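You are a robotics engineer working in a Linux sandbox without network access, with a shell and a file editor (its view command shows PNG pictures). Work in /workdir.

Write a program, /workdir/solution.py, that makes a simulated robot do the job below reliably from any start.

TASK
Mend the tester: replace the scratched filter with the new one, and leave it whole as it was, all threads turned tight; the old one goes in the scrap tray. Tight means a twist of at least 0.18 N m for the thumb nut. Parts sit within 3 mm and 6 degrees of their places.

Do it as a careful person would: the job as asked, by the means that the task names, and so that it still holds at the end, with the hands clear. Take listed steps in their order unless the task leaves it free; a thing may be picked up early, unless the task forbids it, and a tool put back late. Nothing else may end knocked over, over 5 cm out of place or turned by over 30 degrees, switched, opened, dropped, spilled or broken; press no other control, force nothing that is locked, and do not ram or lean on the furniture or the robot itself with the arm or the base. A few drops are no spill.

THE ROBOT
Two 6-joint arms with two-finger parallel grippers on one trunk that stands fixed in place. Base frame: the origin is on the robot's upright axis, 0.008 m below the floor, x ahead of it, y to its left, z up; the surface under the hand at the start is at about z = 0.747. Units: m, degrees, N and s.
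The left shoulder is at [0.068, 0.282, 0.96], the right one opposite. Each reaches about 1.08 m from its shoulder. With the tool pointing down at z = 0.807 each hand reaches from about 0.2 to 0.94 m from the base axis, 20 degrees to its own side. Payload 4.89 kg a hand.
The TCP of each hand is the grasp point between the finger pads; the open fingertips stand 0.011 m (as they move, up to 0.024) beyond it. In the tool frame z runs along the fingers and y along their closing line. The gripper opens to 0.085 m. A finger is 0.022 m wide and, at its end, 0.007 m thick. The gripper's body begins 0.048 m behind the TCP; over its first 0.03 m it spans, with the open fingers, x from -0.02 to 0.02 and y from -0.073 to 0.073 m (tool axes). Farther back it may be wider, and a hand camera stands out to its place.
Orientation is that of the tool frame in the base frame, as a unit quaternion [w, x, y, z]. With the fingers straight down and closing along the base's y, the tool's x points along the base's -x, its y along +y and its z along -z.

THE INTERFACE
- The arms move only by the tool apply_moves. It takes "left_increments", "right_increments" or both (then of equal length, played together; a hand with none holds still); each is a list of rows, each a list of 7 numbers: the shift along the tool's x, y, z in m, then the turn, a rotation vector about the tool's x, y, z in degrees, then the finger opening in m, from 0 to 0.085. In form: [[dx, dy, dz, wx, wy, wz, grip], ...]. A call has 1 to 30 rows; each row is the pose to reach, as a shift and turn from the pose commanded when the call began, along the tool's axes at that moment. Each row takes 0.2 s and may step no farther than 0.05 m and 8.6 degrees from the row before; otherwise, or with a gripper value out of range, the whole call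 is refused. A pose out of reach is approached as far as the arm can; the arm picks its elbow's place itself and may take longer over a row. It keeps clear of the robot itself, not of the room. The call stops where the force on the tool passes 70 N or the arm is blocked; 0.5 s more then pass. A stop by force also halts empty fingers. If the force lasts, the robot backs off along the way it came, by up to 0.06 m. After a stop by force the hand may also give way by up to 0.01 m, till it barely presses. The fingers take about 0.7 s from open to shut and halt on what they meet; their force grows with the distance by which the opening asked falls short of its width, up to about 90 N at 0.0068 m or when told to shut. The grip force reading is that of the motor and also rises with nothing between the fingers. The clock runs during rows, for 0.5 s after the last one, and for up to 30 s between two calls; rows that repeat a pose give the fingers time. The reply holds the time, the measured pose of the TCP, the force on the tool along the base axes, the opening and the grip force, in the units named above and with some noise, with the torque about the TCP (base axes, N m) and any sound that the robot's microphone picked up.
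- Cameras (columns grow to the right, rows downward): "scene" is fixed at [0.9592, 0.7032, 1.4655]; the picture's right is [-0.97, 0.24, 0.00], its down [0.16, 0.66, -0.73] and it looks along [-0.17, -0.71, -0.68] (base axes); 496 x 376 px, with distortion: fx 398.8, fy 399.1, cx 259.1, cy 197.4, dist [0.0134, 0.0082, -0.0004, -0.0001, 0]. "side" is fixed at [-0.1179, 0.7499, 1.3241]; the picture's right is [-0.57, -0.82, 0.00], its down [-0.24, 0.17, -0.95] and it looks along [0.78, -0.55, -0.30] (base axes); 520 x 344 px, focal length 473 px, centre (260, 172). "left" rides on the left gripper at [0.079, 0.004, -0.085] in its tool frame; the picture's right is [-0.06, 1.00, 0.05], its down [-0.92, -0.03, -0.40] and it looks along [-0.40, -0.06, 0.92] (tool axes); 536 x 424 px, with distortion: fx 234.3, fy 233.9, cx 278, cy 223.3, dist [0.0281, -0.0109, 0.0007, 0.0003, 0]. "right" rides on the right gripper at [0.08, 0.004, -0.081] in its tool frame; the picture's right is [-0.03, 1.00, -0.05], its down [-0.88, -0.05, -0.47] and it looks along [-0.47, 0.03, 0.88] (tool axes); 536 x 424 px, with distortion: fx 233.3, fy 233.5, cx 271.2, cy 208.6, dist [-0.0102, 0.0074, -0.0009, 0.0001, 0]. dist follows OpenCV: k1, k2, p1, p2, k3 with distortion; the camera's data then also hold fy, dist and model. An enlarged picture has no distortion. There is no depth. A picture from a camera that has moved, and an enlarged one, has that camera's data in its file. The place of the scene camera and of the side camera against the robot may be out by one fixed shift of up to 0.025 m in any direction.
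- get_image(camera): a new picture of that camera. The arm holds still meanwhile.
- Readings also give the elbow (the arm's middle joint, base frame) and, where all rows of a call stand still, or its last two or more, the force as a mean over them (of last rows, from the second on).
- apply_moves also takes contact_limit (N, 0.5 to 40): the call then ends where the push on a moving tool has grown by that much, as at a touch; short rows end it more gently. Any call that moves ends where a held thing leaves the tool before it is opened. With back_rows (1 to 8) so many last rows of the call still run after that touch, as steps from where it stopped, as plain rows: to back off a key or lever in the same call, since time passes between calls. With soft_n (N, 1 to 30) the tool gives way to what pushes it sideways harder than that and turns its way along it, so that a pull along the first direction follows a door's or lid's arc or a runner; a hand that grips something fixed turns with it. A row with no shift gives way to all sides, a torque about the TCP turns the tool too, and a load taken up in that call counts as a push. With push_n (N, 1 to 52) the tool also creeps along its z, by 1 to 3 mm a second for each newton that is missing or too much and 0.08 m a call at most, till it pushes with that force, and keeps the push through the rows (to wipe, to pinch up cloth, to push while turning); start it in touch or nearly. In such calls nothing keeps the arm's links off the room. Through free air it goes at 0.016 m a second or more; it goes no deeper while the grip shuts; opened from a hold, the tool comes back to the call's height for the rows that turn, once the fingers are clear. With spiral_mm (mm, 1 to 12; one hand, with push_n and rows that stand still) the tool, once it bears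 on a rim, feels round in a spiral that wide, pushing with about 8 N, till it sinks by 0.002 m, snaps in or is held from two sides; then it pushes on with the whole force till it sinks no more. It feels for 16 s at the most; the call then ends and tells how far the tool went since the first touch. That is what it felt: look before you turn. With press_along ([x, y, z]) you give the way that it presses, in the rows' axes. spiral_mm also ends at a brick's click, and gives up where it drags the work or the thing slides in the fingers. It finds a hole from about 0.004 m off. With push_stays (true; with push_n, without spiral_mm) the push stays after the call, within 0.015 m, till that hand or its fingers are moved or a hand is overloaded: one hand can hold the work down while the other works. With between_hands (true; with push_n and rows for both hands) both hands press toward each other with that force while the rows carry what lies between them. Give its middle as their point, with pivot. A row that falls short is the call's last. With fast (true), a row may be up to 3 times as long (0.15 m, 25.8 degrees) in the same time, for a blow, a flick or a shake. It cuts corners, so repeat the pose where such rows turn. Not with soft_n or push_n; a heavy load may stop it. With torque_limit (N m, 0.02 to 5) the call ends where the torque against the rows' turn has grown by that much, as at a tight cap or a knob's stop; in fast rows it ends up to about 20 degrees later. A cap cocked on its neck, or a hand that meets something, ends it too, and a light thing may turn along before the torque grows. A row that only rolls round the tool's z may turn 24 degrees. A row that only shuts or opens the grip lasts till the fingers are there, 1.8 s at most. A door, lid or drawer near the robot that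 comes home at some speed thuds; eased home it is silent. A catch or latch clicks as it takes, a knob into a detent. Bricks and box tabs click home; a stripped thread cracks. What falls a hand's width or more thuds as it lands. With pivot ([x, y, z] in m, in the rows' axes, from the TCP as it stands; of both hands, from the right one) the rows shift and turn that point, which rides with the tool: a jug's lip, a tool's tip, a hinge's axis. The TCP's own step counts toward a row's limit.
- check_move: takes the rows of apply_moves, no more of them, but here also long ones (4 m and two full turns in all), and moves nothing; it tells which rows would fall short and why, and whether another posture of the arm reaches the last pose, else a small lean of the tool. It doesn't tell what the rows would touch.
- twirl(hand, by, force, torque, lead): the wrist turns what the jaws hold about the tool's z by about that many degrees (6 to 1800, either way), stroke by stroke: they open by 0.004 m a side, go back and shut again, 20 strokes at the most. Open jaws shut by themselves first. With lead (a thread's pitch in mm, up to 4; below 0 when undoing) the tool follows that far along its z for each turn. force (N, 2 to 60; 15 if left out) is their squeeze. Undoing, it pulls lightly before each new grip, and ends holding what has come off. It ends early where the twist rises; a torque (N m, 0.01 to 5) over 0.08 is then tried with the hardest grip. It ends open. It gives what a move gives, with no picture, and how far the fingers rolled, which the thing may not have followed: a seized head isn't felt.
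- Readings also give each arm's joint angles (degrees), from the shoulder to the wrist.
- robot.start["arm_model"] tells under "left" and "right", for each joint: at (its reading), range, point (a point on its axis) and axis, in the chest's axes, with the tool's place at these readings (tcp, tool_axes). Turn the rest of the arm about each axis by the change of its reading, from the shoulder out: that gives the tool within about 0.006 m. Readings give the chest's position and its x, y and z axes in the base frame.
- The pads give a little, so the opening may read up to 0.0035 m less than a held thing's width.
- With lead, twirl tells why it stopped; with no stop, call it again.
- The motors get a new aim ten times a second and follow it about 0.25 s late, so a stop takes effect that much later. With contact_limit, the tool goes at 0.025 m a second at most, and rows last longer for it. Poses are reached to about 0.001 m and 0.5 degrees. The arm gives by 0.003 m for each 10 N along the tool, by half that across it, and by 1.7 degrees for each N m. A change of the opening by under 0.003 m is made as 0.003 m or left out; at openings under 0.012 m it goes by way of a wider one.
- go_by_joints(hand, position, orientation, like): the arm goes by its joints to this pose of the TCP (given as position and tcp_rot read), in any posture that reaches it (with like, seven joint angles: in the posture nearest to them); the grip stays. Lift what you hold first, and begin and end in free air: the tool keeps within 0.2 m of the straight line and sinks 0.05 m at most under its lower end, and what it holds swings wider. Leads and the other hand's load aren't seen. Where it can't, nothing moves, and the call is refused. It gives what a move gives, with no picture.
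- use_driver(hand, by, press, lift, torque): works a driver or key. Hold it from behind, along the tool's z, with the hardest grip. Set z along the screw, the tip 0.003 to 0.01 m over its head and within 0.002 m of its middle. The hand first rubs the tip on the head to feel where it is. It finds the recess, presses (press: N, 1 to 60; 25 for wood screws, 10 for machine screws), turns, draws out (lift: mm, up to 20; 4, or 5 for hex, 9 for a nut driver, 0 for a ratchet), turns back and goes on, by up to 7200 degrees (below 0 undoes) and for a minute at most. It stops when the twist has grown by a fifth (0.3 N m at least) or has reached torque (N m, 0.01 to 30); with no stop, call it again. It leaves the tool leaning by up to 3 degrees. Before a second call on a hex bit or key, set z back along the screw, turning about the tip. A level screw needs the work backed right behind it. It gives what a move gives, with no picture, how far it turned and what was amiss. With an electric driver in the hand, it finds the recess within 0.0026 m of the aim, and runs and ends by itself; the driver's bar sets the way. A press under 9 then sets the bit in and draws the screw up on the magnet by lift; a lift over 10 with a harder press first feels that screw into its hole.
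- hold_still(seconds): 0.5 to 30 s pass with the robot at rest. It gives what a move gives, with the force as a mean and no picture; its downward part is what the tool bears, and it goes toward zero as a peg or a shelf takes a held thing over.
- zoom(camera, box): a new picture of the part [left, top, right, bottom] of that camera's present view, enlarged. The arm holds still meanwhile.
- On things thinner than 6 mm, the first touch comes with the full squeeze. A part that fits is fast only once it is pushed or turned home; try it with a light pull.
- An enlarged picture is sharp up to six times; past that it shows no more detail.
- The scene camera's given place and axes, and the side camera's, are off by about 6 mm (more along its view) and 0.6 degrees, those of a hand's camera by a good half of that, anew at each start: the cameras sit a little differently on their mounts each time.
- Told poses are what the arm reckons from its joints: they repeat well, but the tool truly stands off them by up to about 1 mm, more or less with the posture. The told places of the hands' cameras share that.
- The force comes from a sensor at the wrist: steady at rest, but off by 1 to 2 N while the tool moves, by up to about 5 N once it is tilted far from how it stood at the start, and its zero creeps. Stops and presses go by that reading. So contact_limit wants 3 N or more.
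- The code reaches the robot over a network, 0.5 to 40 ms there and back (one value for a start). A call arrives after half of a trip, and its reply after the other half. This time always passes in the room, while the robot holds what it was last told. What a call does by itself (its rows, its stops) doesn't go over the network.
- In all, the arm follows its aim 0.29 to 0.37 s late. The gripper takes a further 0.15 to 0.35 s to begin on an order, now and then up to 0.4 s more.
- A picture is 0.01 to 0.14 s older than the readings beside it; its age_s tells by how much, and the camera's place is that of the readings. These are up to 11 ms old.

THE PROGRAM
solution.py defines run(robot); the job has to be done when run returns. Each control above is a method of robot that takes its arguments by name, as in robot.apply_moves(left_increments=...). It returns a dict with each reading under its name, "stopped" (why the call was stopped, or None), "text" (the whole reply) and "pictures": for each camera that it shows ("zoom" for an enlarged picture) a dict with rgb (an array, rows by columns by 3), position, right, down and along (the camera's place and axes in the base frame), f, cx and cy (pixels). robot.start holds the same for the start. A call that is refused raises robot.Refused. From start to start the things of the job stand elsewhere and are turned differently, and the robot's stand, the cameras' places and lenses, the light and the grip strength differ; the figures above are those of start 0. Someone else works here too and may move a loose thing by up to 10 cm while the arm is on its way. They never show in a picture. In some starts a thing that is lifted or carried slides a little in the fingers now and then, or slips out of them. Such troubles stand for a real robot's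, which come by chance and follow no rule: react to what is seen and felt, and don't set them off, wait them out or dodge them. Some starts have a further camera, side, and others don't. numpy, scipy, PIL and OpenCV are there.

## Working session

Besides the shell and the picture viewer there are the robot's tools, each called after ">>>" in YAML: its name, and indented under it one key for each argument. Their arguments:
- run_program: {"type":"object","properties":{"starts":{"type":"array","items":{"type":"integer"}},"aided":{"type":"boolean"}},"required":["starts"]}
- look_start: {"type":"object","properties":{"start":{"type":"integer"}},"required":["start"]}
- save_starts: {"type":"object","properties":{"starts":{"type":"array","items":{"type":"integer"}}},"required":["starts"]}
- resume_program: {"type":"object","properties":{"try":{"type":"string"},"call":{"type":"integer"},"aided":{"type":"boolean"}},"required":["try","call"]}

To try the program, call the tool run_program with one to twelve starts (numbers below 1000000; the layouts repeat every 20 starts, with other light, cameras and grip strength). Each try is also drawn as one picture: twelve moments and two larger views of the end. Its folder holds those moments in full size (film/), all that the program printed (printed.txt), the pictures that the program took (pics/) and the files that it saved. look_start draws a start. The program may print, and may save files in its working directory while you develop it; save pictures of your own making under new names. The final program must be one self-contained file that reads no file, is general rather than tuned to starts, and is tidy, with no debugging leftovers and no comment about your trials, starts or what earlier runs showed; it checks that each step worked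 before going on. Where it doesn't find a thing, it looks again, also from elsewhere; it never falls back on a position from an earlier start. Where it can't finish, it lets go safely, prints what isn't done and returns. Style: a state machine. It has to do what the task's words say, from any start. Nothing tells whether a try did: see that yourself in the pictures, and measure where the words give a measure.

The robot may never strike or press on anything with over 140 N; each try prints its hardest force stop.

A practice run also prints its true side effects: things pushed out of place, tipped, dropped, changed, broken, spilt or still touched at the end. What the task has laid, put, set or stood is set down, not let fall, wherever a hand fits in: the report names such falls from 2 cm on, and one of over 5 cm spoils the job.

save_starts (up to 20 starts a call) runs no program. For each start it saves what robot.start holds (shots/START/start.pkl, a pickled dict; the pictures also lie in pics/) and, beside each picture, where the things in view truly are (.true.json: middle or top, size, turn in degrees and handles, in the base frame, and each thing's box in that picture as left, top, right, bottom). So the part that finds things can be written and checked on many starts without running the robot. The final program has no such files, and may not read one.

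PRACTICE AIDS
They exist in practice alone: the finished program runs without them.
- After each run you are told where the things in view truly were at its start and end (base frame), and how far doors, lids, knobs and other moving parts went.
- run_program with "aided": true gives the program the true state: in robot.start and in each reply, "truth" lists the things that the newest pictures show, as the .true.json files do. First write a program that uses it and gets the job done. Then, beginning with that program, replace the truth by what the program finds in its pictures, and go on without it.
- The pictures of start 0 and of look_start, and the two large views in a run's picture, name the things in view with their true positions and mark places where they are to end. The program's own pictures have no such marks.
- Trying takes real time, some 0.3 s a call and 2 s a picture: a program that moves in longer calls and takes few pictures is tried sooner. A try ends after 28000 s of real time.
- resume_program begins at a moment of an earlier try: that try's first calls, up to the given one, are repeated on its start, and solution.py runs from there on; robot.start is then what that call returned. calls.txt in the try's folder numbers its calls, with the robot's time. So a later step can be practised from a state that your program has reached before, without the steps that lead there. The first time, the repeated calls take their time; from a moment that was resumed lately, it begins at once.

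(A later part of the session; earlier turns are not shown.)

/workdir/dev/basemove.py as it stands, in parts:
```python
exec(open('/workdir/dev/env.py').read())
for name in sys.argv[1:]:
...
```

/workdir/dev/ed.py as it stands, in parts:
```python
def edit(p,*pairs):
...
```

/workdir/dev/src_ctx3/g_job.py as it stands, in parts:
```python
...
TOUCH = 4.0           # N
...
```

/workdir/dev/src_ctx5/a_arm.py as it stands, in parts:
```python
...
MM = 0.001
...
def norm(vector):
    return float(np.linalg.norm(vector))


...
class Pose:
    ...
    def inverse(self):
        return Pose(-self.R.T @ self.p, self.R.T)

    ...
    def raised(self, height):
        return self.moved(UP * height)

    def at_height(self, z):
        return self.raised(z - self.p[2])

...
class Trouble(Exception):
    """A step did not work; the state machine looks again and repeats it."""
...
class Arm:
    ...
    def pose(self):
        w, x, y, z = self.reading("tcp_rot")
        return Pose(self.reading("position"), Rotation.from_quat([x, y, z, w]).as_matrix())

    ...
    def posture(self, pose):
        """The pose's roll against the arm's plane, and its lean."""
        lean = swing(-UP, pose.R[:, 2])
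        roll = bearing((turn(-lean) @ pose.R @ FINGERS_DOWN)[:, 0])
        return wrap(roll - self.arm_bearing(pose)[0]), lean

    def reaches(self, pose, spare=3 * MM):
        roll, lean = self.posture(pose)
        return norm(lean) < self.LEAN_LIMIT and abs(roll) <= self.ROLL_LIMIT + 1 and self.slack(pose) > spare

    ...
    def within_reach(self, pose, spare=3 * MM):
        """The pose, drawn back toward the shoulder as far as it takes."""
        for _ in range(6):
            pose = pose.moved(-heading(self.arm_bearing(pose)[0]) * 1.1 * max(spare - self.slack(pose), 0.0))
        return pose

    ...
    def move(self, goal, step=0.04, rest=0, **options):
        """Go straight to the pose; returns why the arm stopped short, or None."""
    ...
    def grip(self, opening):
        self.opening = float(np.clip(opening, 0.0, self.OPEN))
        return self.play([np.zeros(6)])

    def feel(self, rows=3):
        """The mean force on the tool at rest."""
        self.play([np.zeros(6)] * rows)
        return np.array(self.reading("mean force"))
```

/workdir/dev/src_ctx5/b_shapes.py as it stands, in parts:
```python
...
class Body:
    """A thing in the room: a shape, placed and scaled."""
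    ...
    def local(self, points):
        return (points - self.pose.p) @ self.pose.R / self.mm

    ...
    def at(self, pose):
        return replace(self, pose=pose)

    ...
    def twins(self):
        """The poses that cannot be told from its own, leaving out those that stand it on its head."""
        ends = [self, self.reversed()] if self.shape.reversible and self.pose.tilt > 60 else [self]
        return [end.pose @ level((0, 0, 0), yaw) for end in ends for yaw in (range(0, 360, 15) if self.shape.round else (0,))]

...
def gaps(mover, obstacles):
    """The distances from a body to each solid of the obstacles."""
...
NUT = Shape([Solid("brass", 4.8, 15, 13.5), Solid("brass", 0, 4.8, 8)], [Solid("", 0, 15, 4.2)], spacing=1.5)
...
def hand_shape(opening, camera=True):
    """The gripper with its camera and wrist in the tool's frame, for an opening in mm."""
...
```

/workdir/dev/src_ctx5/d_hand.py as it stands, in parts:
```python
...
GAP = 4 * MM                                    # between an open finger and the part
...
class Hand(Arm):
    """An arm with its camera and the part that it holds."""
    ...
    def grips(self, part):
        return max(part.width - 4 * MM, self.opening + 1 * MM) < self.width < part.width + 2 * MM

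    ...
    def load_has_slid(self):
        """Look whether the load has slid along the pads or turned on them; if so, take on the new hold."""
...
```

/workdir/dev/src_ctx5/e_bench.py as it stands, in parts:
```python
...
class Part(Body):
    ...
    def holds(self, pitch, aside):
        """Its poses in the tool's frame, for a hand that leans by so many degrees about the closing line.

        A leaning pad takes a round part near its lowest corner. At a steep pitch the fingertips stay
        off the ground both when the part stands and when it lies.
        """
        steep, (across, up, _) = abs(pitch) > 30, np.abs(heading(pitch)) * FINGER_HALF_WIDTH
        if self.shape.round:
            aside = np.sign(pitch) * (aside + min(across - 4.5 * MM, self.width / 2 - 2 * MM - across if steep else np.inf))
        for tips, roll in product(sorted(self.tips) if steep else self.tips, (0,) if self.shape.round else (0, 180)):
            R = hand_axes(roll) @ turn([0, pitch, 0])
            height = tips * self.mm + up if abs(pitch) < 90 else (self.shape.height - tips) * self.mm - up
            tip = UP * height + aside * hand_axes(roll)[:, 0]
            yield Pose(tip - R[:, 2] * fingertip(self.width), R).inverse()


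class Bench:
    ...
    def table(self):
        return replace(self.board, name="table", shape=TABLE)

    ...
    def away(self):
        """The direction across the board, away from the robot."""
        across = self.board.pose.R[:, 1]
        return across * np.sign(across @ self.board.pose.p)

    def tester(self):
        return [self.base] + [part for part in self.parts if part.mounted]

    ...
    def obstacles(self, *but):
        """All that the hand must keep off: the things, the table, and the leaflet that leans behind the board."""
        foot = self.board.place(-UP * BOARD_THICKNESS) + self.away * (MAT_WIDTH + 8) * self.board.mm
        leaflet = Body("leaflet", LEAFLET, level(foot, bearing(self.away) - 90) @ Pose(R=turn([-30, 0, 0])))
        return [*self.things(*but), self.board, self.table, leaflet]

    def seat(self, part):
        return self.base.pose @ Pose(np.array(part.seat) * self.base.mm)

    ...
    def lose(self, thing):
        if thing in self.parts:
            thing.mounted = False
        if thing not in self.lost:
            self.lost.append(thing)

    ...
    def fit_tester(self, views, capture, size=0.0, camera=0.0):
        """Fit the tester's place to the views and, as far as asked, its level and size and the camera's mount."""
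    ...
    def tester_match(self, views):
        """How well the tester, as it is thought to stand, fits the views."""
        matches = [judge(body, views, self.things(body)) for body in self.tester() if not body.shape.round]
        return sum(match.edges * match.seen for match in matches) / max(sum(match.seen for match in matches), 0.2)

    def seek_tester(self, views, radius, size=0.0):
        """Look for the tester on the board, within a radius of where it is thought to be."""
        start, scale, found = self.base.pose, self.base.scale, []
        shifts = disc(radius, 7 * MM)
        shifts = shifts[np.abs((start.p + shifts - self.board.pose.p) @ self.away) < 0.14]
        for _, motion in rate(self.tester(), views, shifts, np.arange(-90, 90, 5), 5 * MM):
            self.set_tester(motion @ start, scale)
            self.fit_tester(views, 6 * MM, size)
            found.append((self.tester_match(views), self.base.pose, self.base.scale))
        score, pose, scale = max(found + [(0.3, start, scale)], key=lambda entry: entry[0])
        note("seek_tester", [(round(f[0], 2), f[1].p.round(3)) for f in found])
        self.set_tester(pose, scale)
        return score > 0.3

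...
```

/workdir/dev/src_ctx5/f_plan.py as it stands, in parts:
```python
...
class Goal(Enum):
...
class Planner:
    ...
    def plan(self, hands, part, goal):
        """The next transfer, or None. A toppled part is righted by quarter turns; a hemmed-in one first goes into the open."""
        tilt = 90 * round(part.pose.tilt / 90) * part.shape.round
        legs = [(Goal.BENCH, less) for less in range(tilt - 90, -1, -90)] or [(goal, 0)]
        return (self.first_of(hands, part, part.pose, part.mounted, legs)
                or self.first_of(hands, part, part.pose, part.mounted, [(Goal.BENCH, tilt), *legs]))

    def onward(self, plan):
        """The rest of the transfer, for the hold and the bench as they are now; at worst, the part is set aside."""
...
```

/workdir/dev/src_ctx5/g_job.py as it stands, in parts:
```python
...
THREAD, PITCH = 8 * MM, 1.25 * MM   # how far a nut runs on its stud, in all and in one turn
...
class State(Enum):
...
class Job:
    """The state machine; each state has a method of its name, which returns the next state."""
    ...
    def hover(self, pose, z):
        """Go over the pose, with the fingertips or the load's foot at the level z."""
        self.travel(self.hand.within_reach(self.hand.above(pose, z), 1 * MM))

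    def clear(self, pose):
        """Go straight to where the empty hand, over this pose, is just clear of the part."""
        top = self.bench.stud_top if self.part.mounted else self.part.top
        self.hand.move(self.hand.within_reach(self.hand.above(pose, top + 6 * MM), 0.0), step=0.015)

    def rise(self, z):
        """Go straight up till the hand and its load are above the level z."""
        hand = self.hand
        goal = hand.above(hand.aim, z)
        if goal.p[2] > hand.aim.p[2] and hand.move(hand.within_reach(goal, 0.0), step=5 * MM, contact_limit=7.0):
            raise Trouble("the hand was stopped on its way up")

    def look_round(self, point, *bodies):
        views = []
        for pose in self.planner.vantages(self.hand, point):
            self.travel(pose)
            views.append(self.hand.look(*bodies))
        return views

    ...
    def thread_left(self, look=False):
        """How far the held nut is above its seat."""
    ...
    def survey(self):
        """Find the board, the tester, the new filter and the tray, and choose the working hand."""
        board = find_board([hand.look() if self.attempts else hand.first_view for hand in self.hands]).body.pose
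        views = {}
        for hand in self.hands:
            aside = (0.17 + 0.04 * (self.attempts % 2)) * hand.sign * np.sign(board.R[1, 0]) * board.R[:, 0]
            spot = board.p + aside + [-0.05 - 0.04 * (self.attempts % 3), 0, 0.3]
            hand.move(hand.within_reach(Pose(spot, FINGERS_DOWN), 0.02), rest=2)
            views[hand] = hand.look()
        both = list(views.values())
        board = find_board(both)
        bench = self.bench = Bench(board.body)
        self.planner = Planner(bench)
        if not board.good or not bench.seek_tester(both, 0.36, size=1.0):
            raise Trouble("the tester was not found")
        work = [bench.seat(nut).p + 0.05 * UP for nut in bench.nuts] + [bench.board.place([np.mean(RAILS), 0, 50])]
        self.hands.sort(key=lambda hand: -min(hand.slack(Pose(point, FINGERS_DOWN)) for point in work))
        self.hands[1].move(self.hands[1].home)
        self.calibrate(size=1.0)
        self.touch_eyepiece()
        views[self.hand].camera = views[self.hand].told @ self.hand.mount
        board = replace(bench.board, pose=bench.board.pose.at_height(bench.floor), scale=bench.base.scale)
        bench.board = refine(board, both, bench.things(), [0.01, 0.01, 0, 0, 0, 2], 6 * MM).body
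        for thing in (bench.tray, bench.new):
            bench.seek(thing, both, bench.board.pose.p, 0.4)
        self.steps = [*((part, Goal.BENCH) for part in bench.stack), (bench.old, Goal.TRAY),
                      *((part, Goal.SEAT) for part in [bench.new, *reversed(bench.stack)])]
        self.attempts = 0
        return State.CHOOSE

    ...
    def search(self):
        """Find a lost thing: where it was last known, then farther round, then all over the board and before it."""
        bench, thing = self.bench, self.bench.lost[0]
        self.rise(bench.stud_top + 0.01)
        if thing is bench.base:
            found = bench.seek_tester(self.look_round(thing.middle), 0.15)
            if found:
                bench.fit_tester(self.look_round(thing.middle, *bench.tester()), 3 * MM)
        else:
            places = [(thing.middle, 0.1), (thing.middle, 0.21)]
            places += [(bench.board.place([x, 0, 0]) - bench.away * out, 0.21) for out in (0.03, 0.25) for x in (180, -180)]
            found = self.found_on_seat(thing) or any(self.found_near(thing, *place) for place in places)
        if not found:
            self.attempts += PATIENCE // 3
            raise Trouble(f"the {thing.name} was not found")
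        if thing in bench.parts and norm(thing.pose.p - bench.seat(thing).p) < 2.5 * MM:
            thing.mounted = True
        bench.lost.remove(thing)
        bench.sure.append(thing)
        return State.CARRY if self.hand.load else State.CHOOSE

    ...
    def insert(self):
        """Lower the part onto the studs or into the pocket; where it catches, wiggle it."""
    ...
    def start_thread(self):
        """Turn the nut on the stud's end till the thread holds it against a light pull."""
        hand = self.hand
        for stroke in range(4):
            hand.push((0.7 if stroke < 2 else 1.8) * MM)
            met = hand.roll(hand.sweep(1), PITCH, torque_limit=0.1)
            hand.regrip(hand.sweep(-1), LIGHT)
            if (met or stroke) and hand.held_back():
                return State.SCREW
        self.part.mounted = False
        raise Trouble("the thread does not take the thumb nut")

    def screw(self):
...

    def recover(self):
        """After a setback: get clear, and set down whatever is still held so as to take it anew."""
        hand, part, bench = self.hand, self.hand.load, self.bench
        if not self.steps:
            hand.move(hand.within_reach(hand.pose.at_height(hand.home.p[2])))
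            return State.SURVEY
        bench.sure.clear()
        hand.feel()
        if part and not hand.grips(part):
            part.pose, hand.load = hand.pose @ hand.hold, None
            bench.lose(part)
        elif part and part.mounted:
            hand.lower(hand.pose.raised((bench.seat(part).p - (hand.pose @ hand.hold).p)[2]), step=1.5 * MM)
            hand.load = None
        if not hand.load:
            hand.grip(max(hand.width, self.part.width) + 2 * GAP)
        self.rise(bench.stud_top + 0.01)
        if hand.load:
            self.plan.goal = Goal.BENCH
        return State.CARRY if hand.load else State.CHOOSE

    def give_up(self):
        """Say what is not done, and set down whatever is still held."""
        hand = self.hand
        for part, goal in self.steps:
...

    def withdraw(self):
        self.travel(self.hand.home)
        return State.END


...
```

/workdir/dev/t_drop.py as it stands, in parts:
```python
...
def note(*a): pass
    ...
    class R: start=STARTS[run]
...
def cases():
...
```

```bash
cd /workdir && cat > /tmp/e1.py <<'EOF'
import sys; sys.path.insert(0,'/workdir/dev')
from ed import edit
edit('src/e_bench.py',
("""            aside = np.sign(pitch) * (aside + min(across - 4.5 * MM, self.width / 2 - 2 * MM - across if steep else np.inf))
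""","""            past = min(max(across - 4.5 * MM, 4.5 * MM), self.width / 2 - 2 * MM - across) if steep else across - 4.5 * MM
            aside = np.sign(pitch) * past
"""),
("found + [(0.3, start, scale)]","found + [(0.22, start, scale)]"),
("return score > 0.3","return pose is not start"))
edit('src/g_job.py',
("""    def look_round(self, point, *bodies):
""",'''    def go_aside(self):
        """Bring a loose load over a free place, on a way high enough for a hold that is not well known."""
        hand, part, bench = self.hand, self.hand.load, self.bench
        hand.feel()
        if part and hand.grips(part) and not part.mounted:
            hand.load_has_slid()
            self.rise(bench.stud_top + 0.03)
            place = self.planner.onward(replace(self.plan, goal=Goal.BENCH)).place
            self.hover(place, bench.stud_top + 0.03)
            self.hover(place, bench.floor + 0.045)

    def let_go(self):
        """Set down by feel whatever is held, right where the hand is, and get clear."""
        hand, part, bench = self.hand, self.hand.load, self.bench
        if part and hand.grips(part):
            ground = bench.seat(part).p[2] if part.mounted else bench.table.top - 0.015
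            hand.move(hand.pose.raised(ground - part.at(hand.pose @ hand.hold).bottom), 1.5 * MM, contact_limit=TOUCH)
        if part and not (hand.grips(part) and part.mounted):
            part.pose = hand.pose @ hand.hold
            bench.lose(part)
        hand.load = None
        hand.grip(max(hand.width, self.part.width) + 2 * GAP)
        self.rise(bench.stud_top + 0.01)

    def look_round(self, point, *bodies):
'''),
("if not board.good or not bench.seek_tester","if board.edges < 0.33 or not bench.seek_tester"),
("""            found = bench.seek_tester(self.look_round(thing.middle), 0.15)
            if found:
                bench.fit_tester(self.look_round(thing.middle, *bench.tester()), 3 * MM)
""","""            bench.seek_tester(self.look_round(thing.middle), 0.15)
            views = self.look_round(thing.middle, *bench.tester())
            bench.fit_tester(views, 3 * MM)
            found = bench.tester_match(views) > 0.45
"""),
("""        self.part.mounted = False
        raise Trouble("the thread does not take the thumb nut")
""","""        if self.thread_left(look=True) < THREAD - 2.5 * MM:
            return State.SCREW
        self.plan.goal = Goal.BENCH
        return State.UNSCREW
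"""),
(("    def recover(self):","    def withdraw(self):"),'''    def recover(self):
        """After a setback: set down whatever is still held, so as to take it anew."""
        hand = self.hand
        if not self.steps:
            hand.move(hand.within_reach(hand.pose.at_height(hand.home.p[2])))
            return State.SURVEY
        self.bench.sure.clear()
        self.go_aside()
        self.let_go()
        return State.CHOOSE

    def give_up(self):
        """Say what is not done, and set down whatever is still held."""
        for part, goal in self.steps:
            print(f"Not done: the {part.name} was not {goal.value}.")
        if not self.steps:
            print("Not done: the tester was not found, and nothing was changed.")
            return State.END
        with suppress(Trouble):
            self.go_aside()
        self.let_go()
        return State.WITHDRAW

'''))
EOF
python /tmp/e1.py && python dev/build.py && cat dev/env.py && cat dev/basemove.py && cat dev/exp5.py && (timeout 550 python dev/t_drop.py | tail -40)
```

```text
1937 lines
import glob,pickle,sys,json,time,os
exec(compile(''.join(open(f).read() for f in sorted(glob.glob('/workdir/src/[a-z]_*.py'))),'ALL','exec'))
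open('/workdir/ALL','w').write(''.join(open(f).read() for f in sorted(glob.glob('/workdir/src/[a-z]_*.py'))))
np.set_printoptions(suppress=True,linewidth=200,precision=4)
def note(*a): print(*a)
def load(run):
    out=[]
    with open(f'/workdir/runs/{run}/rec.pkl','rb') as f:
        while True:
            try: n,kw,o=pickle.load(f)
            except Exception: break
            out.append((n,kw,o))
    return out
def pic(o,c=None):
    p=dict(o['pictures'][c] if c else list(o['pictures'].values())[0])
    if p['rgb'].ndim<3: p['rgb']=cv2.imdecode(p['rgb'],1)
    return p
def toolpose(o,h):
    w,x,y,z=o[h+'_tcp_rot']; return Pose(o[h+'_position'],Rotation.from_quat([x,y,z,w]).as_matrix())
def draw(view,bodies,others=(),k=2,gamma=0.7,cols=[(255,0,255),(0,255,255),(255,255,0),(255,80,0)]):
    im=cv2.resize((255*(view.rgb/255)**gamma).astype(np.uint8),None,fx=k,fy=k,interpolation=cv2.INTER_CUBIC)
    for i,b in enumerate(bodies):
        P,_=view.edges_of(b,[x for x in list(bodies)+list(others)+view.near if x is not b])
        for u,v in (view.project(b.place(P))+0.5)*k-0.5: cv2.circle(im,(int(round(u*16)),int(round(v*16))),10 if k>1 else 1,cols[i%len(cols)],-1,cv2.LINE_AA if k>1 else 8,4)
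    return im
def mont(ims,nc,name='/workdir/dev/a.png'):
    H=max(i.shape[0] for i in ims);W=max(i.shape[1] for i in ims)
    M=np.zeros((H*((len(ims)+nc-1)//nc),W*nc,3),np.uint8)
    for i,im in enumerate(ims): M[i//nc*H:i//nc*H+im.shape[0],i%nc*W:i%nc*W+im.shape[1]]=im
    cv2.imwrite(name,M[...,::-1])
def layout(n):
    T={}
    for f in glob.glob(f'/workdir/shots/{n%20}/pics/*.true.json')+glob.glob(f'/workdir/shots/{n%20+20}/pics/*.true.json'):
        for t in json.load(open(f))['things']: T.setdefault(t['name'],t)
    return T
def startviews(n):
    s=pickle.load(open(f'/workdir/shots/{n}/start.pkl','rb'))
    return [View(s['pictures'][h],None,[Body('hand',Shape(hand_shape(85).solids[:-1]),toolpose(s,h),skin=-2)]) for h in('left','right')]
import io
class Run:
    def __init__(s,name):
        s.name=name; s.L=load(name); s.calls={}; R={}
        first=sorted(glob.glob('/workdir/runs/*_'+name.split('_')[1]+'/rec.pkl'))
        s.start=[o for o in (pickle.load(open(f,'rb'))[2] for f in first) if 'arm_model' in o and o['clock']==0][-1]; R=dict(s.start)
        for n,kw,o in s.L:
            R={**R,**o}; s.calls[o['n']]=(n,kw,R)
        s.S=[]
        with open(f'/workdir/runs/{name}/snap.pkl','rb') as f:
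            while True:
                try: s.S.append(pickle.load(f))
                except Exception: break
    def job(s,n,before=False):
        e=([x for x in s.S if x[0]<n][-1:] if before else [x for x in s.S if x[0]>=n][:1]) or s.S[-1:]
        class R: start=s.calls[n][2]
        link=Link(R)
        class U(pickle.Unpickler):
            def persistent_load(_,p): return link if p[0]=='link' else None if p[0]=='view' else globals()[p[1]]
        j=U(io.BytesIO(e[0][2])).load()
        for h in j.hands:
            h.first_view=View(pic(s.start,h.side))
            if h.load: h.load.pose=h.pose@h.hold
        return j
    def view(s,n,job=None):
        _,kw,o=s.calls[n]; j=job or s.job(n)
        return [h for h in j.hands if h.side==kw['camera']][0].view(pic(o))
    def pics(s): return [n for n,c in s.calls.items() if c[0] in('zoom','get_image')]
    def show(s,n,k=1,over=True,before=False):
        j=s.job(n,before); v=s.view(n,j); im=draw(v,j.bench.things()+[j.bench.board] if over and j.bench else [],k=k)
        cv2.putText(im,f'{s.name} #{n}',(4,14),0,0.45,(255,255,0)); return im
exec(open('/workdir/dev/env.py').read())
for name in sys.argv[1:]:
    L=load(name); last=None; out=[]
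    for c,kw,o in L:
        for t in o.get('truth') or []:
            if t['name']=='tester base':
                x=np.r_[np.array(t['centre'])*1e3,t['yaw'],t['tilt']]
                if last is None: last=x
                if np.abs(x-last).max()>2.5: out.append(f"#{o['n']}:{(x-last).round().astype(int).tolist()}"); last=x
    print(name,*out)
# fault injection for testing the recovery: the fingers open for a moment somewhere on the way
_rng=np.random.default_rng(); _seen=set(); _travel=Job.travel
def _drop_travel(self,goal):
    hand=self.hand; key=len(self.steps)
    if not hand.load or key in _seen: return _travel(self,goal)
    _seen.add(key)
    if _rng.random()>(0.6 if hand.load.shape in (NUT,TUBE) else 0.25): return _travel(self,goal)
    path=[]; a=hand.aim
    for c in self.planner.route(hand,goal): path+=hand.line(a,c,0.025); a=c
    k=int(_rng.integers(3,max(4,min(len(path)-1,24))))
    path=(path+[path[-1]]*4)[:k+3]; rows=[]
    for i,p in enumerate(path):
        s=hand.aim.inverse()@p; rows.append([*map(float,np.r_[s.p,turn_vector(s.R)]),float(hand.opening if i<k else hand.load.width+3*MM)])
    r=hand.link.call('apply_moves',**{hand.side+'_increments':rows}); hand.aim=hand.pose if r['stopped'] else path[-1]
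    hand.grip(hand.opening); note('DROPPED',hand.load.name,(hand.pose@hand.hold).p)
    raise Trouble('DROP')
Job.travel=_drop_travel
015_start0:65 | nut | 90 | [ 65. -53.  13.] | FAIL | 1s
015_start0:184 | tube | 90 | [-75. -69.   8.] | BENCH:l lean45>45 tip1,44 | 0s
015_start0:214 | tube | 90 | [  19. -107.    8.] | BENCH:l lean45>45 tip-1,29 | 0s
015_start1:152 | nut | 90 | [ 50.  22. 130.] | BENCH:l lean0>15 tip-5,1 | BENCH:r lean45>45 tip-3,10 | 0s
015_start1:272 | plate | 0 | [-170.   17.   13.] | BENCH:l lean9>9 tip54,-3 | 0s
015_start1:315 | filter | 0 | [120.  33.   6.] | TRAY:r lean27>27 tip-6,10 | 0s
015_start10:68 | nut | 90 | [149. -41.  14.] | BENCH:r lean45>45 tip3,10 | 0s
015_start10:160 | bridge | 180 | [-124. -129.    9.] | FAIL | 0s
015_start10:190 | tube | 90 | [  63. -103.    9.] | BENCH:l lean45>45 tip1,44 | 0s
015_start10:250 | plate | 33 | [-58. -64.  18.] | FAIL | 2s
015_start12:71 | nut | 180 | [-187.   75.    7.] | BENCH:r lean45>45 tip-4,5 | BENCH:r lean45>45 tip4,10 | 3s
015_start12:168 | bridge | 180 | [ -9. 173.  -1.] | FAIL | 0s
015_start12:228 | tube | 90 | [85. 76.  9.] | BENCH:l lean45>45 tip1,29 | 0s
015_start14:160 | bridge | 5 | [-207.  -37.   16.] | BENCH:l lean5>0 tip0,-5 | 0s
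015_start14:250 | plate | 8 | [-70.   8.  41.] | BENCH:l lean17>9 tip-0,3 | 0s
015_start15:78 | nut | 180 | [-26. -59.   7.] | BENCH:l lean45>45 tip-3,5 | BENCH:l lean36>54 tip-5,11 | 3s
015_start15:140 | nut | 180 | [ 90. -60.   6.] | BENCH:l lean45>45 tip-3,5 | BENCH:r lean45>45 tip-3,10 | 0s
015_start15:170 | bridge | 8 | [ -36. -187.    4.] | BENCH:l lean8>0 tip0,1 | 0s
015_start15:200 | tube | 90 | [  -0. -109.    9.] | FAIL | 4s
015_start15:230 | tube | 90 | [ 60. -78.   8.] | BENCH:l lean45>45 tip1,29 | 0s
015_start15:260 | plate | 7 | [-113. -112.   11.] | BENCH:l lean7>0 tip0,1 | 0s
015_start5:82 | nut | 90 | [ -91. -304.    2.] | BENCH:l lean45>45 tip-4,10 | 0s
015_start5:152 | nut | 180 | [ 252. -173.   -4.] | BENCH:l lean45>45 tip-4,5 | BENCH:l lean36>54 tip5,13 | 3s
015_start5:182 | bridge | 4 | [-165.  -38.   15.] | BENCH:l lean4>0 tip0,-5 | 0s
015_start5:212 | tube | 90 | [ -70. -290.   -3.] | BENCH:l lean45>45 tip1,29 | 0s
015_start5:242 | tube | 90 | [   1. -200.   -3.] | BENCH:l lean45>45 tip1,29 | 0s
015_start5:272 | plate | 8 | [-253.  -57.   23.] | BENCH:l lean8>0 tip0,-5 | 0s
015_start9:223 | tube | 78 | [  48. -158.    3.] | BENCH:r lean41>39 tip-2,28 | 0s
015_start9:253 | plate | 3 | [-152.  -74.   36.] | BENCH:l lean3>0 tip0,-5 | 0s
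015_start9:323 | filter | 0 | [182.  63.   6.] | SEAT:r lean18>18 tip-6,10 | 0s
018_start16 | tube | 90 | [157. -32.   9.] | BENCH:l lean45>45 tip1,44 | SEAT:l lean0>0 tip0,21 | 0s
018_start17 | bridge | 17 | [  8. 110.  17.] | BENCH:l lean19>9 tip-27,5 | 0s
018_start24 | tube | 90 | [-44. -72.   9.] | FAIL | 4s
018_start30 | filter | 0 | [289.   6.  10.] | FAIL | 2s
```

```bash
cd /workdir && cat > /tmp/t1.py <<'EOF'
import sys
sys.argv=['x','015_start15:200','018_start24','015_start0:65']
src=open('/workdir/dev/t_drop.py').read().split("if __name__")[0]
exec(src)
for name,P,hands,p,g in cases():
    b=P.bench; print('==',name,p.name,b.base.local(p.middle).round(),'axis',(p.pose.R[:,2]@b.base.pose.R).round(2),'board',b.board.local(p.middle).round(), 'away',(b.away@b.base.pose.R).round(1))
    obs=b.obstacles(p); names=[(o.name,i) for o in obs for i,s in enumerate(o.shape.solids)]
    for pitch in (45,-45,90,-90,72,-72,108,-108):
        for hold in p.holds(pitch,0):
            best=None
            for twin in p.twins():
                tool=twin@hold.inverse()
                for h in hands:
                    if h.reaches(tool):
                        r=gaps(Body('hand',hand_shape(round((p.width+2*GAP)/MM)),tool),obs)
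                        if best is None or r.min()>best[0]: best=(r.min(),names[r.argmin()],h.side,round(norm(h.posture(tool)[1])))
            print(pitch,best and (round(best[0]*1e3,1),)+best[1:])
EOF
python /tmp/t1.py
```

```text
== 015_start0:65 thumb nut [ 65. -53.  13.] axis [ 0.06 -1.   -0.  ] board [ 20. -77.  13.] away [-0.3  1.   0. ]
45 (np.float64(-3.2), ('board', 4), 'left', 45)
45 (np.float64(-2.2), ('board', 4), 'left', 45)
-45 (np.float64(-3.2), ('board', 4), 'right', 45)
-45 (np.float64(-2.2), ('board', 4), 'left', 45)
90 (np.float64(-7.9), ('tester base', 0), 'left', 15)
90 (np.float64(-8.2), ('tester base', 0), 'left', 0)
-90 (np.float64(-7.9), ('tester base', 0), 'left', 15)
-90 (np.float64(-8.2), ('tester base', 0), 'right', 0)
72 (np.float64(-1.2), ('board', 0), 'left', 23)
72 (np.float64(-1.2), ('board', 0), 'left', 23)
-72 (np.float64(-1.2), ('board', 0), 'right', 23)
-72 (np.float64(-1.2), ('board', 0), 'right', 23)
108 (np.float64(-7.1), ('stage plate', 0), 'right', 48)
108 (np.float64(-9.0), ('tester base', 0), 'right', 48)
-108 (np.float64(-7.1), ('stage plate', 0), 'right', 48)
-108 (np.float64(-9.0), ('tester base', 0), 'right', 48)
== 015_start15:200 spacer tube [  -0. -109.    9.] axis [ 0.94 -0.34  0.  ] board [-64. -93.   9.] away [-0.  1.  0.]
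45 (np.float64(-3.2), ('board', 0), 'left', 47)
45 (np.float64(-3.2), ('board', 0), 'left', 47)
-45 (np.float64(-3.0), ('thumb nut', 0), 'left', 45)
-45 (np.float64(-3.2), ('board', 0), 'left', 47)
90 (np.float64(-1.6), ('board', 3), 'left', 0)
90 (np.float64(-3.2), ('thumb nut', 1), 'left', 15)
-90 (np.float64(-1.6), ('board', 3), 'left', 0)
-90 (np.float64(-3.2), ('thumb nut', 1), 'left', 15)
72 (np.float64(-3.0), ('thumb nut', 0), 'left', 18)
72 (np.float64(-3.2), ('board', 3), 'left', 23)
-72 (np.float64(-3.0), ('thumb nut', 0), 'left', 18)
-72 (np.float64(-3.2), ('board', 3), 'left', 23)
108 (np.float64(-3.0), ('thumb nut', 0), 'left', 18)
108 (np.float64(-3.2), ('board', 3), 'left', 23)
-108 (np.float64(-3.0), ('thumb nut', 0), 'left', 18)
-108 (np.float64(-3.2), ('board', 3), 'left', 23)
== 018_start24 spacer tube [-44. -72.   9.] axis [-1.    0.08  0.  ] board [-125.  -10.    9.] away [-0.1  1.   0. ]
45 (np.float64(-3.4), ('eyepiece bridge', 0), 'left', 47)
45 (np.float64(-3.9), ('tester base', 0), 'left', 45)
-45 (np.float64(-3.4), ('eyepiece bridge', 0), 'left', 47)
-45 (np.float64(-3.9), ('tester base', 0), 'left', 45)
90 (np.float64(-0.9), ('work board', 0), 'left', 15)
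90 (np.float64(-2.6), ('tester base', 0), 'left', 15)
-90 (np.float64(-0.9), ('work board', 0), 'left', 15)
-90 (np.float64(-2.6), ('tester base', 0), 'left', 15)
72 (np.float64(-2.0), ('stage plate', 0), 'left', 18)
72 (np.float64(-3.0), ('thumb nut', 0), 'left', 18)
-72 (np.float64(-2.0), ('stage plate', 0), 'left', 18)
-72 (np.float64(-3.0), ('thumb nut', 0), 'left', 18)
108 (np.float64(-2.0), ('stage plate', 0), 'left', 18)
108 (np.float64(-3.0), ('thumb nut', 0), 'left', 18)
-108 (np.float64(-2.0), ('stage plate', 0), 'left', 18)
-108 (np.float64(-3.0), ('thumb nut', 0), 'left', 18)
```

```bash
cd /workdir && cat > dev/exp6.py <<'EOF'
# fault injection for testing the recovery: setbacks raised in several states
_rng=np.random.default_rng(); _seen=set()
def _once(job,tag,p):
    key=(tag,len(job.steps))
    if key in _seen: return False
    _seen.add(key); return _rng.random()<p
_sd,_ct,_st,_rl=Job.set_down,Job.check_tester,Job.start_thread,Job.insert
def _set_down(self):
    if _once(self,'sd',0.3):
        self.planner.failed.append(self.plan.place); raise Trouble('FORCED set_down')
    return _sd(self)
def _check_tester(self):
    _ct(self)
    if _once(self,'ct',0.15): note('FORCED base lost'); self.bench.lose(self.bench.base)
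def _insert(self):
    s=_rl(self)
    if s is not State.SEARCH and self.part.shape is not NUT and self.part is not self.bench.new and _once(self,'in',0.35):
        self.part.mounted=False; raise Trouble('FORCED insert')
    return s
def _start_thread(self):
    if _once(self,'st',0.5):
        note('FORCED start_thread'); hb=Hand.held_back; Hand.held_back=lambda h:False
        try: return _st(self)
        finally: Hand.held_back=hb
    return _st(self)
Job.set_down,Job.check_tester,Job.start_thread,Job.insert=_set_down,_check_tester,_start_thread,_insert
EOF
python dev/build.py exp=dev/exp6.py
```

```text
1964 lines
```

>>> run_program:
  starts: [8,21,22,23]
  aided: true

```text
start 8: the program ran to its end; ended at 1103 s after 642 calls; force stops 0; side effects: none; picture: runs/020_start8/film.png
truly, at the start (base frame, m): tester base middle [0.694, 0.046, 0.821], turned -91.0 degrees; new filter middle [0.713, -0.084, 0.765], turned 159.0 degrees; stage plate middle [0.694, 0.046, 0.806], turned -91.0 degrees; eyepiece bridge middle [0.694, 0.046, 0.872], turned -91.0 degrees; spacer tube middle [0.695, 0.103, 0.836], turned -91.0 degrees; spacer tube middle [0.694, -0.01, 0.836], turned -91.0 degrees; thumb nut middle [0.695, 0.103, 0.878], turned 131.0 degrees; thumb nut middle [0.694, -0.01, 0.879], turned 26.0 degrees; scratched filter middle [0.694, 0.046, 0.796], turned -91.0 degrees; scrap top [0.699, -0.229, 0.764], turned -17.0 degrees; yellow t-shirt middle [0.698, 0.534, 0.781], its own corners (two of the hem, then the upper outer ends) [[0.694, 0.613, 0.751], [0.702, 0.541, 0.751], [0.599, 0.486, 0.75], [0.776, 0.588, 0.75]], the middle of its top edge [0.674, 0.45, 0.754], 21% lying open; scrap tray middle [0.699, -0.229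, 0.77], turned -17.0 degrees; work board middle [0.712, 0.037, 0.761], turned -91.0 degrees
truly, at the end (base frame, m): tester base middle [0.693, 0.047, 0.821], turned -90.0 degrees; new filter middle [0.692, 0.047, 0.796], turned 25.0 degrees; stage plate middle [0.692, 0.047, 0.806], turned -90.0 degrees; eyepiece bridge middle [0.693, 0.047, 0.872], turned -91.0 degrees; spacer tube middle [0.693, 0.104, 0.836], turned -91.0 degrees; spacer tube middle [0.693, -0.011, 0.836], turned -90.0 degrees; thumb nut middle [0.693, 0.104, 0.879], turned 32.0 degrees; thumb nut middle [0.693, -0.01, 0.879], turned -85.0 degrees; scratched filter middle [0.698, -0.229, 0.769], turned -93.0 degrees; scrap top [0.699, -0.229, 0.764], turned -17.0 degrees; teal cloth middle [0.673, -0.543, 0.773], its own corners [[0.669, -0.5, 0.754], [0.586, -0.509, 0.768], [0.649, -0.493, 0.803], [0.809, -0.549, 0.75]], 18% lying open; yellow t-shirt middle [0.698, 0.534, 0.781], its own corners (two of the hem, then the upper outer ends) [[0.694, 0.613, 0.751], [0.702, 0.541, 0.751], [0.599, 0.486, 0.75], [0.776, 0.588, 0.75]], the middle of its top edge [0.674, 0.45, 0.754], 21% lying open
insert: FORCED insert

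start 21: the program ran to its end; ended at 635 s after 345 calls; force stops 0; side effects: none; picture: runs/020_start21/film.png
truly, at the start (base frame, m): tester base middle [0.84, 0.081, 0.806], turned -57.0 degrees; new filter middle [0.968, 0.123, 0.752], turned -131.0 degrees; stage plate middle [0.84, 0.081, 0.792], turned -57.0 degrees; eyepiece bridge middle [0.84, 0.081, 0.856], turned -57.0 degrees; spacer tube middle [0.809, 0.128, 0.822], turned -57.0 degrees; spacer tube middle [0.87, 0.035, 0.822], turned -57.0 degrees; thumb nut middle [0.809, 0.128, 0.863], turned 116.0 degrees; thumb nut middle [0.87, 0.035, 0.862], turned 75.0 degrees; scratched filter middle [0.84, 0.081, 0.782], turned -57.0 degrees; scrap top [1.004, -0.15, 0.751], turned -32.0 degrees; yellow t-shirt middle [0.613, 0.489, 0.768], its own corners (two of the hem, then the upper outer ends) [[0.568, 0.554, 0.738], [0.612, 0.497, 0.738], [0.554, 0.396, 0.738], [0.65, 0.576, 0.738]], the middle of its top edge [0.637, 0.405, 0.742], 21% lying open; work board middle [0.872, 0.077, 0.748], turned -54.0 degrees
truly, at the end (base frame, m): tester base middle [0.84, 0.081, 0.806], turned -56.0 degrees; new filter middle [0.968, 0.123, 0.752], turned -131.0 degrees; stage plate middle [0.765, -0.07, 0.74], turned -53.0 degrees; eyepiece bridge middle [0.66, 0.071, 0.746], turned -54.0 degrees; spacer tube middle [0.909, 0.124, 0.772], turned -11.0 degrees; spacer tube middle [0.804, -0.001, 0.772], turned -8.0 degrees; thumb nut middle [0.778, 0.04, 0.754], turned -141.0 degrees; thumb nut middle [0.845, -0.049, 0.754], turned 69.0 degrees; scratched filter middle [0.84, 0.081, 0.782], turned -56.0 degrees; scrap top [1.004, -0.15, 0.751], turned -32.0 degrees; yellow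 t-shirt middle [0.613, 0.489, 0.768], its own corners (two of the hem, then the upper outer ends) [[0.568, 0.554, 0.738], [0.612, 0.497, 0.738], [0.554, 0.396, 0.738], [0.65, 0.576, 0.738]], the middle of its top edge [0.637, 0.405, 0.742], 21% lying open
set_down: FORCED set_down
approach: no hand can get at the scratched filter
approach: no hand can get at the scratched filter
approach: no hand can get at the scratched filter
approach: no hand can get at the scratched filter
approach: no hand can get at the scratched filter
approach: no hand can get at the scratched filter
Not done: the scratched filter was not put in the scrap tray.
Not done: the new filter was not fitted.
Not done: the stage plate was not fitted.
Not done: the spacer tube was not fitted.
Not done: the spacer tube was not fitted.
Not done: the eyepiece bridge was not fitted.
Not done: the thumb nut was not fitted.
Not done: the thumb nut was not fitted.

start 22: the program ran to its end; ended at 774 s after 389 calls; force stops 0; side effects: none; picture: runs/020_start22/film.png
truly, at the start (base frame, m): tester base middle [0.64, -0.255, 0.815], turned -103.0 degrees; new filter middle [0.818, -0.251, 0.758], turned 127.0 degrees; stage plate middle [0.64, -0.255, 0.8], turned -103.0 degrees; eyepiece bridge middle [0.64, -0.255, 0.868], turned -103.0 degrees; spacer tube middle [0.653, -0.198, 0.831], turned -103.0 degrees; spacer tube middle [0.626, -0.312, 0.831], turned -103.0 degrees; thumb nut middle [0.654, -0.198, 0.875], turned 106.0 degrees; thumb nut middle [0.627, -0.312, 0.876], turned -21.0 degrees; scratched filter middle [0.64, -0.255, 0.789], turned -103.0 degrees; scrap top [0.651, -0.421, 0.756], turned 113.0 degrees; scrap tray middle [0.651, -0.421, 0.763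], turned 113.0 degrees; work board middle [0.721, -0.153, 0.754], turned -106.0 degrees; teal cloth middle [0.588, -0.69, 0.765], its own corners [[0.592, -0.647, 0.746], [0.51, -0.638, 0.76], [0.575, -0.636, 0.795], [0.718, -0.725, 0.742]], 18% lying open
truly, at the end (base frame, m): tester base middle [0.64, -0.256, 0.815], turned -103.0 degrees; new filter middle [0.818, -0.251, 0.758], turned 127.0 degrees; stage plate middle [0.733, 0.078, 0.766], turned -106.0 degrees; eyepiece bridge middle [0.826, 0.052, 0.772], turned 74.0 degrees; spacer tube middle [0.741, -0.256, 0.779], turned -106.0 degrees; spacer tube middle [0.714, -0.124, 0.779], turned -91.0 degrees; thumb nut middle [0.75, -0.325, 0.759], turned -156.0 degrees; thumb nut middle [0.556, -0.366, 0.759], turned 152.0 degrees; scratched filter middle [0.64, -0.256, 0.789], turned -103.0 degrees; scrap top [0.651, -0.421, 0.756], turned 113.0 degrees; scrap tray middle [0.651, -0.421, 0.763], turned 113.0 degrees
set_down: FORCED set_down
set_down: FORCED set_down
set_down: FORCED set_down
set_down: FORCED set_down
recover: there is no place for the stage plate
recover: there is no place for the stage plate
recover: there is no place for the stage plate
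recover: there is no place for the stage plate
recover: there is no place for the stage plate
recover: there is no place for the stage plate
recover: there is no place for the stage plate
recover: there is no place for the stage plate
recover: there is no place for the stage plate
recover: there is no place for the stage plate
recover: there is no place for the stage plate
recover: there is no place for the stage plate
recover: there is no place for the stage plate
recover: there is no place for the stage plate
recover: there is no place for the stage plate
Not done: the stage plate was not taken off and set aside.
Not done: the scratched filter was not put in the scrap tray.
Not done: the new filter was not fitted.
Not done: the stage plate was not fitted.
Not done: the spacer tube was not fitted.
Not done: the spacer tube was not fitted.
Not done: the eyepiece bridge was not fitted.
Not done: the thumb nut was not fitted.
Not done: the thumb nut was not fitted.

start 23: the program ran to its end; ended at 734 s after 384 calls; force stops 0; side effects: none; picture: runs/020_start23/film.png
truly, at the start (base frame, m): tester base middle [0.694, -0.093, 0.808], turned -108.0 degrees; new filter middle [0.708, -0.242, 0.753], turned -136.0 degrees; stage plate middle [0.694, -0.093, 0.794], turned -108.0 degrees; eyepiece bridge middle [0.694, -0.093, 0.858], turned -108.0 degrees; spacer tube middle [0.711, -0.04, 0.823], turned -108.0 degrees; spacer tube middle [0.676, -0.146, 0.823], turned -108.0 degrees; thumb nut middle [0.711, -0.04, 0.864], turned 18.0 degrees; thumb nut middle [0.676, -0.146, 0.864], turned 85.0 degrees; scratched filter middle [0.694, -0.093, 0.783], turned -108.0 degrees; scrap top [0.694, -0.381, 0.752], turned -72.0 degrees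; teal cloth middle [0.681, -0.56, 0.761], its own corners [[0.678, -0.517, 0.742], [0.595, -0.523, 0.756], [0.658, -0.509, 0.791], [0.815, -0.57, 0.738]], 18% lying open; scrap tray middle [0.694, -0.381, 0.759], turned -72.0 degrees
truly, at the end (base frame, m): tester base middle [0.694, -0.093, 0.808], turned -108.0 degrees; new filter middle [0.708, -0.242, 0.753], turned -136.0 degrees; stage plate middle [0.773, 0.101, 0.761], turned -96.0 degrees; eyepiece bridge middle [0.68, 0.11, 0.766], turned -96.0 degrees; spacer tube middle [0.608, -0.101, 0.773], turned -130.0 degrees; spacer tube middle [0.633, -0.282, 0.773], turned -128.0 degrees; thumb nut middle [0.6, -0.214, 0.755], turned 38.0 degrees; thumb nut middle [0.792, -0.132, 0.755], turned -141.0 degrees; scratched filter middle [0.694, -0.093, 0.783], turned -108.0 degrees; scrap top [0.694, -0.381, 0.752], turned -72.0 degrees; scrap tray middle [0.694, -0.381, 0.759], turned -72.0 degrees
set_down: FORCED set_down
set_down: FORCED set_down
set_down: FORCED set_down
set_down: FORCED set_down
recover: there is no place for the stage plate
recover: there is no place for the stage plate
recover: there is no place for the stage plate
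recover: there is no place for the stage plate
recover: there is no place for the stage plate
recover: there is no place for the stage plate
recover: there is no place for the stage plate
recover: there is no place for the stage plate
recover: there is no place for the stage plate
recover: there is no place for the stage plate
recover: there is no place for the stage plate
recover: there is no place for the stage plate
recover: there is no place for the stage plate
recover: there is no place for the stage plate
recover: there is no place for the stage plate
Not done: the stage plate was not taken off and set aside.
Not done: the scratched filter was not put in the scrap tray.
Not done: the new filter was not fitted.
Not done: the stage plate was not fitted.
Not done: the spacer tube was not fitted.
Not done: the spacer tube was not fitted.
Not done: the eyepiece bridge was not fitted.
Not done: the thumb nut was not fitted.
Not done: the thumb nut was not fitted.
```

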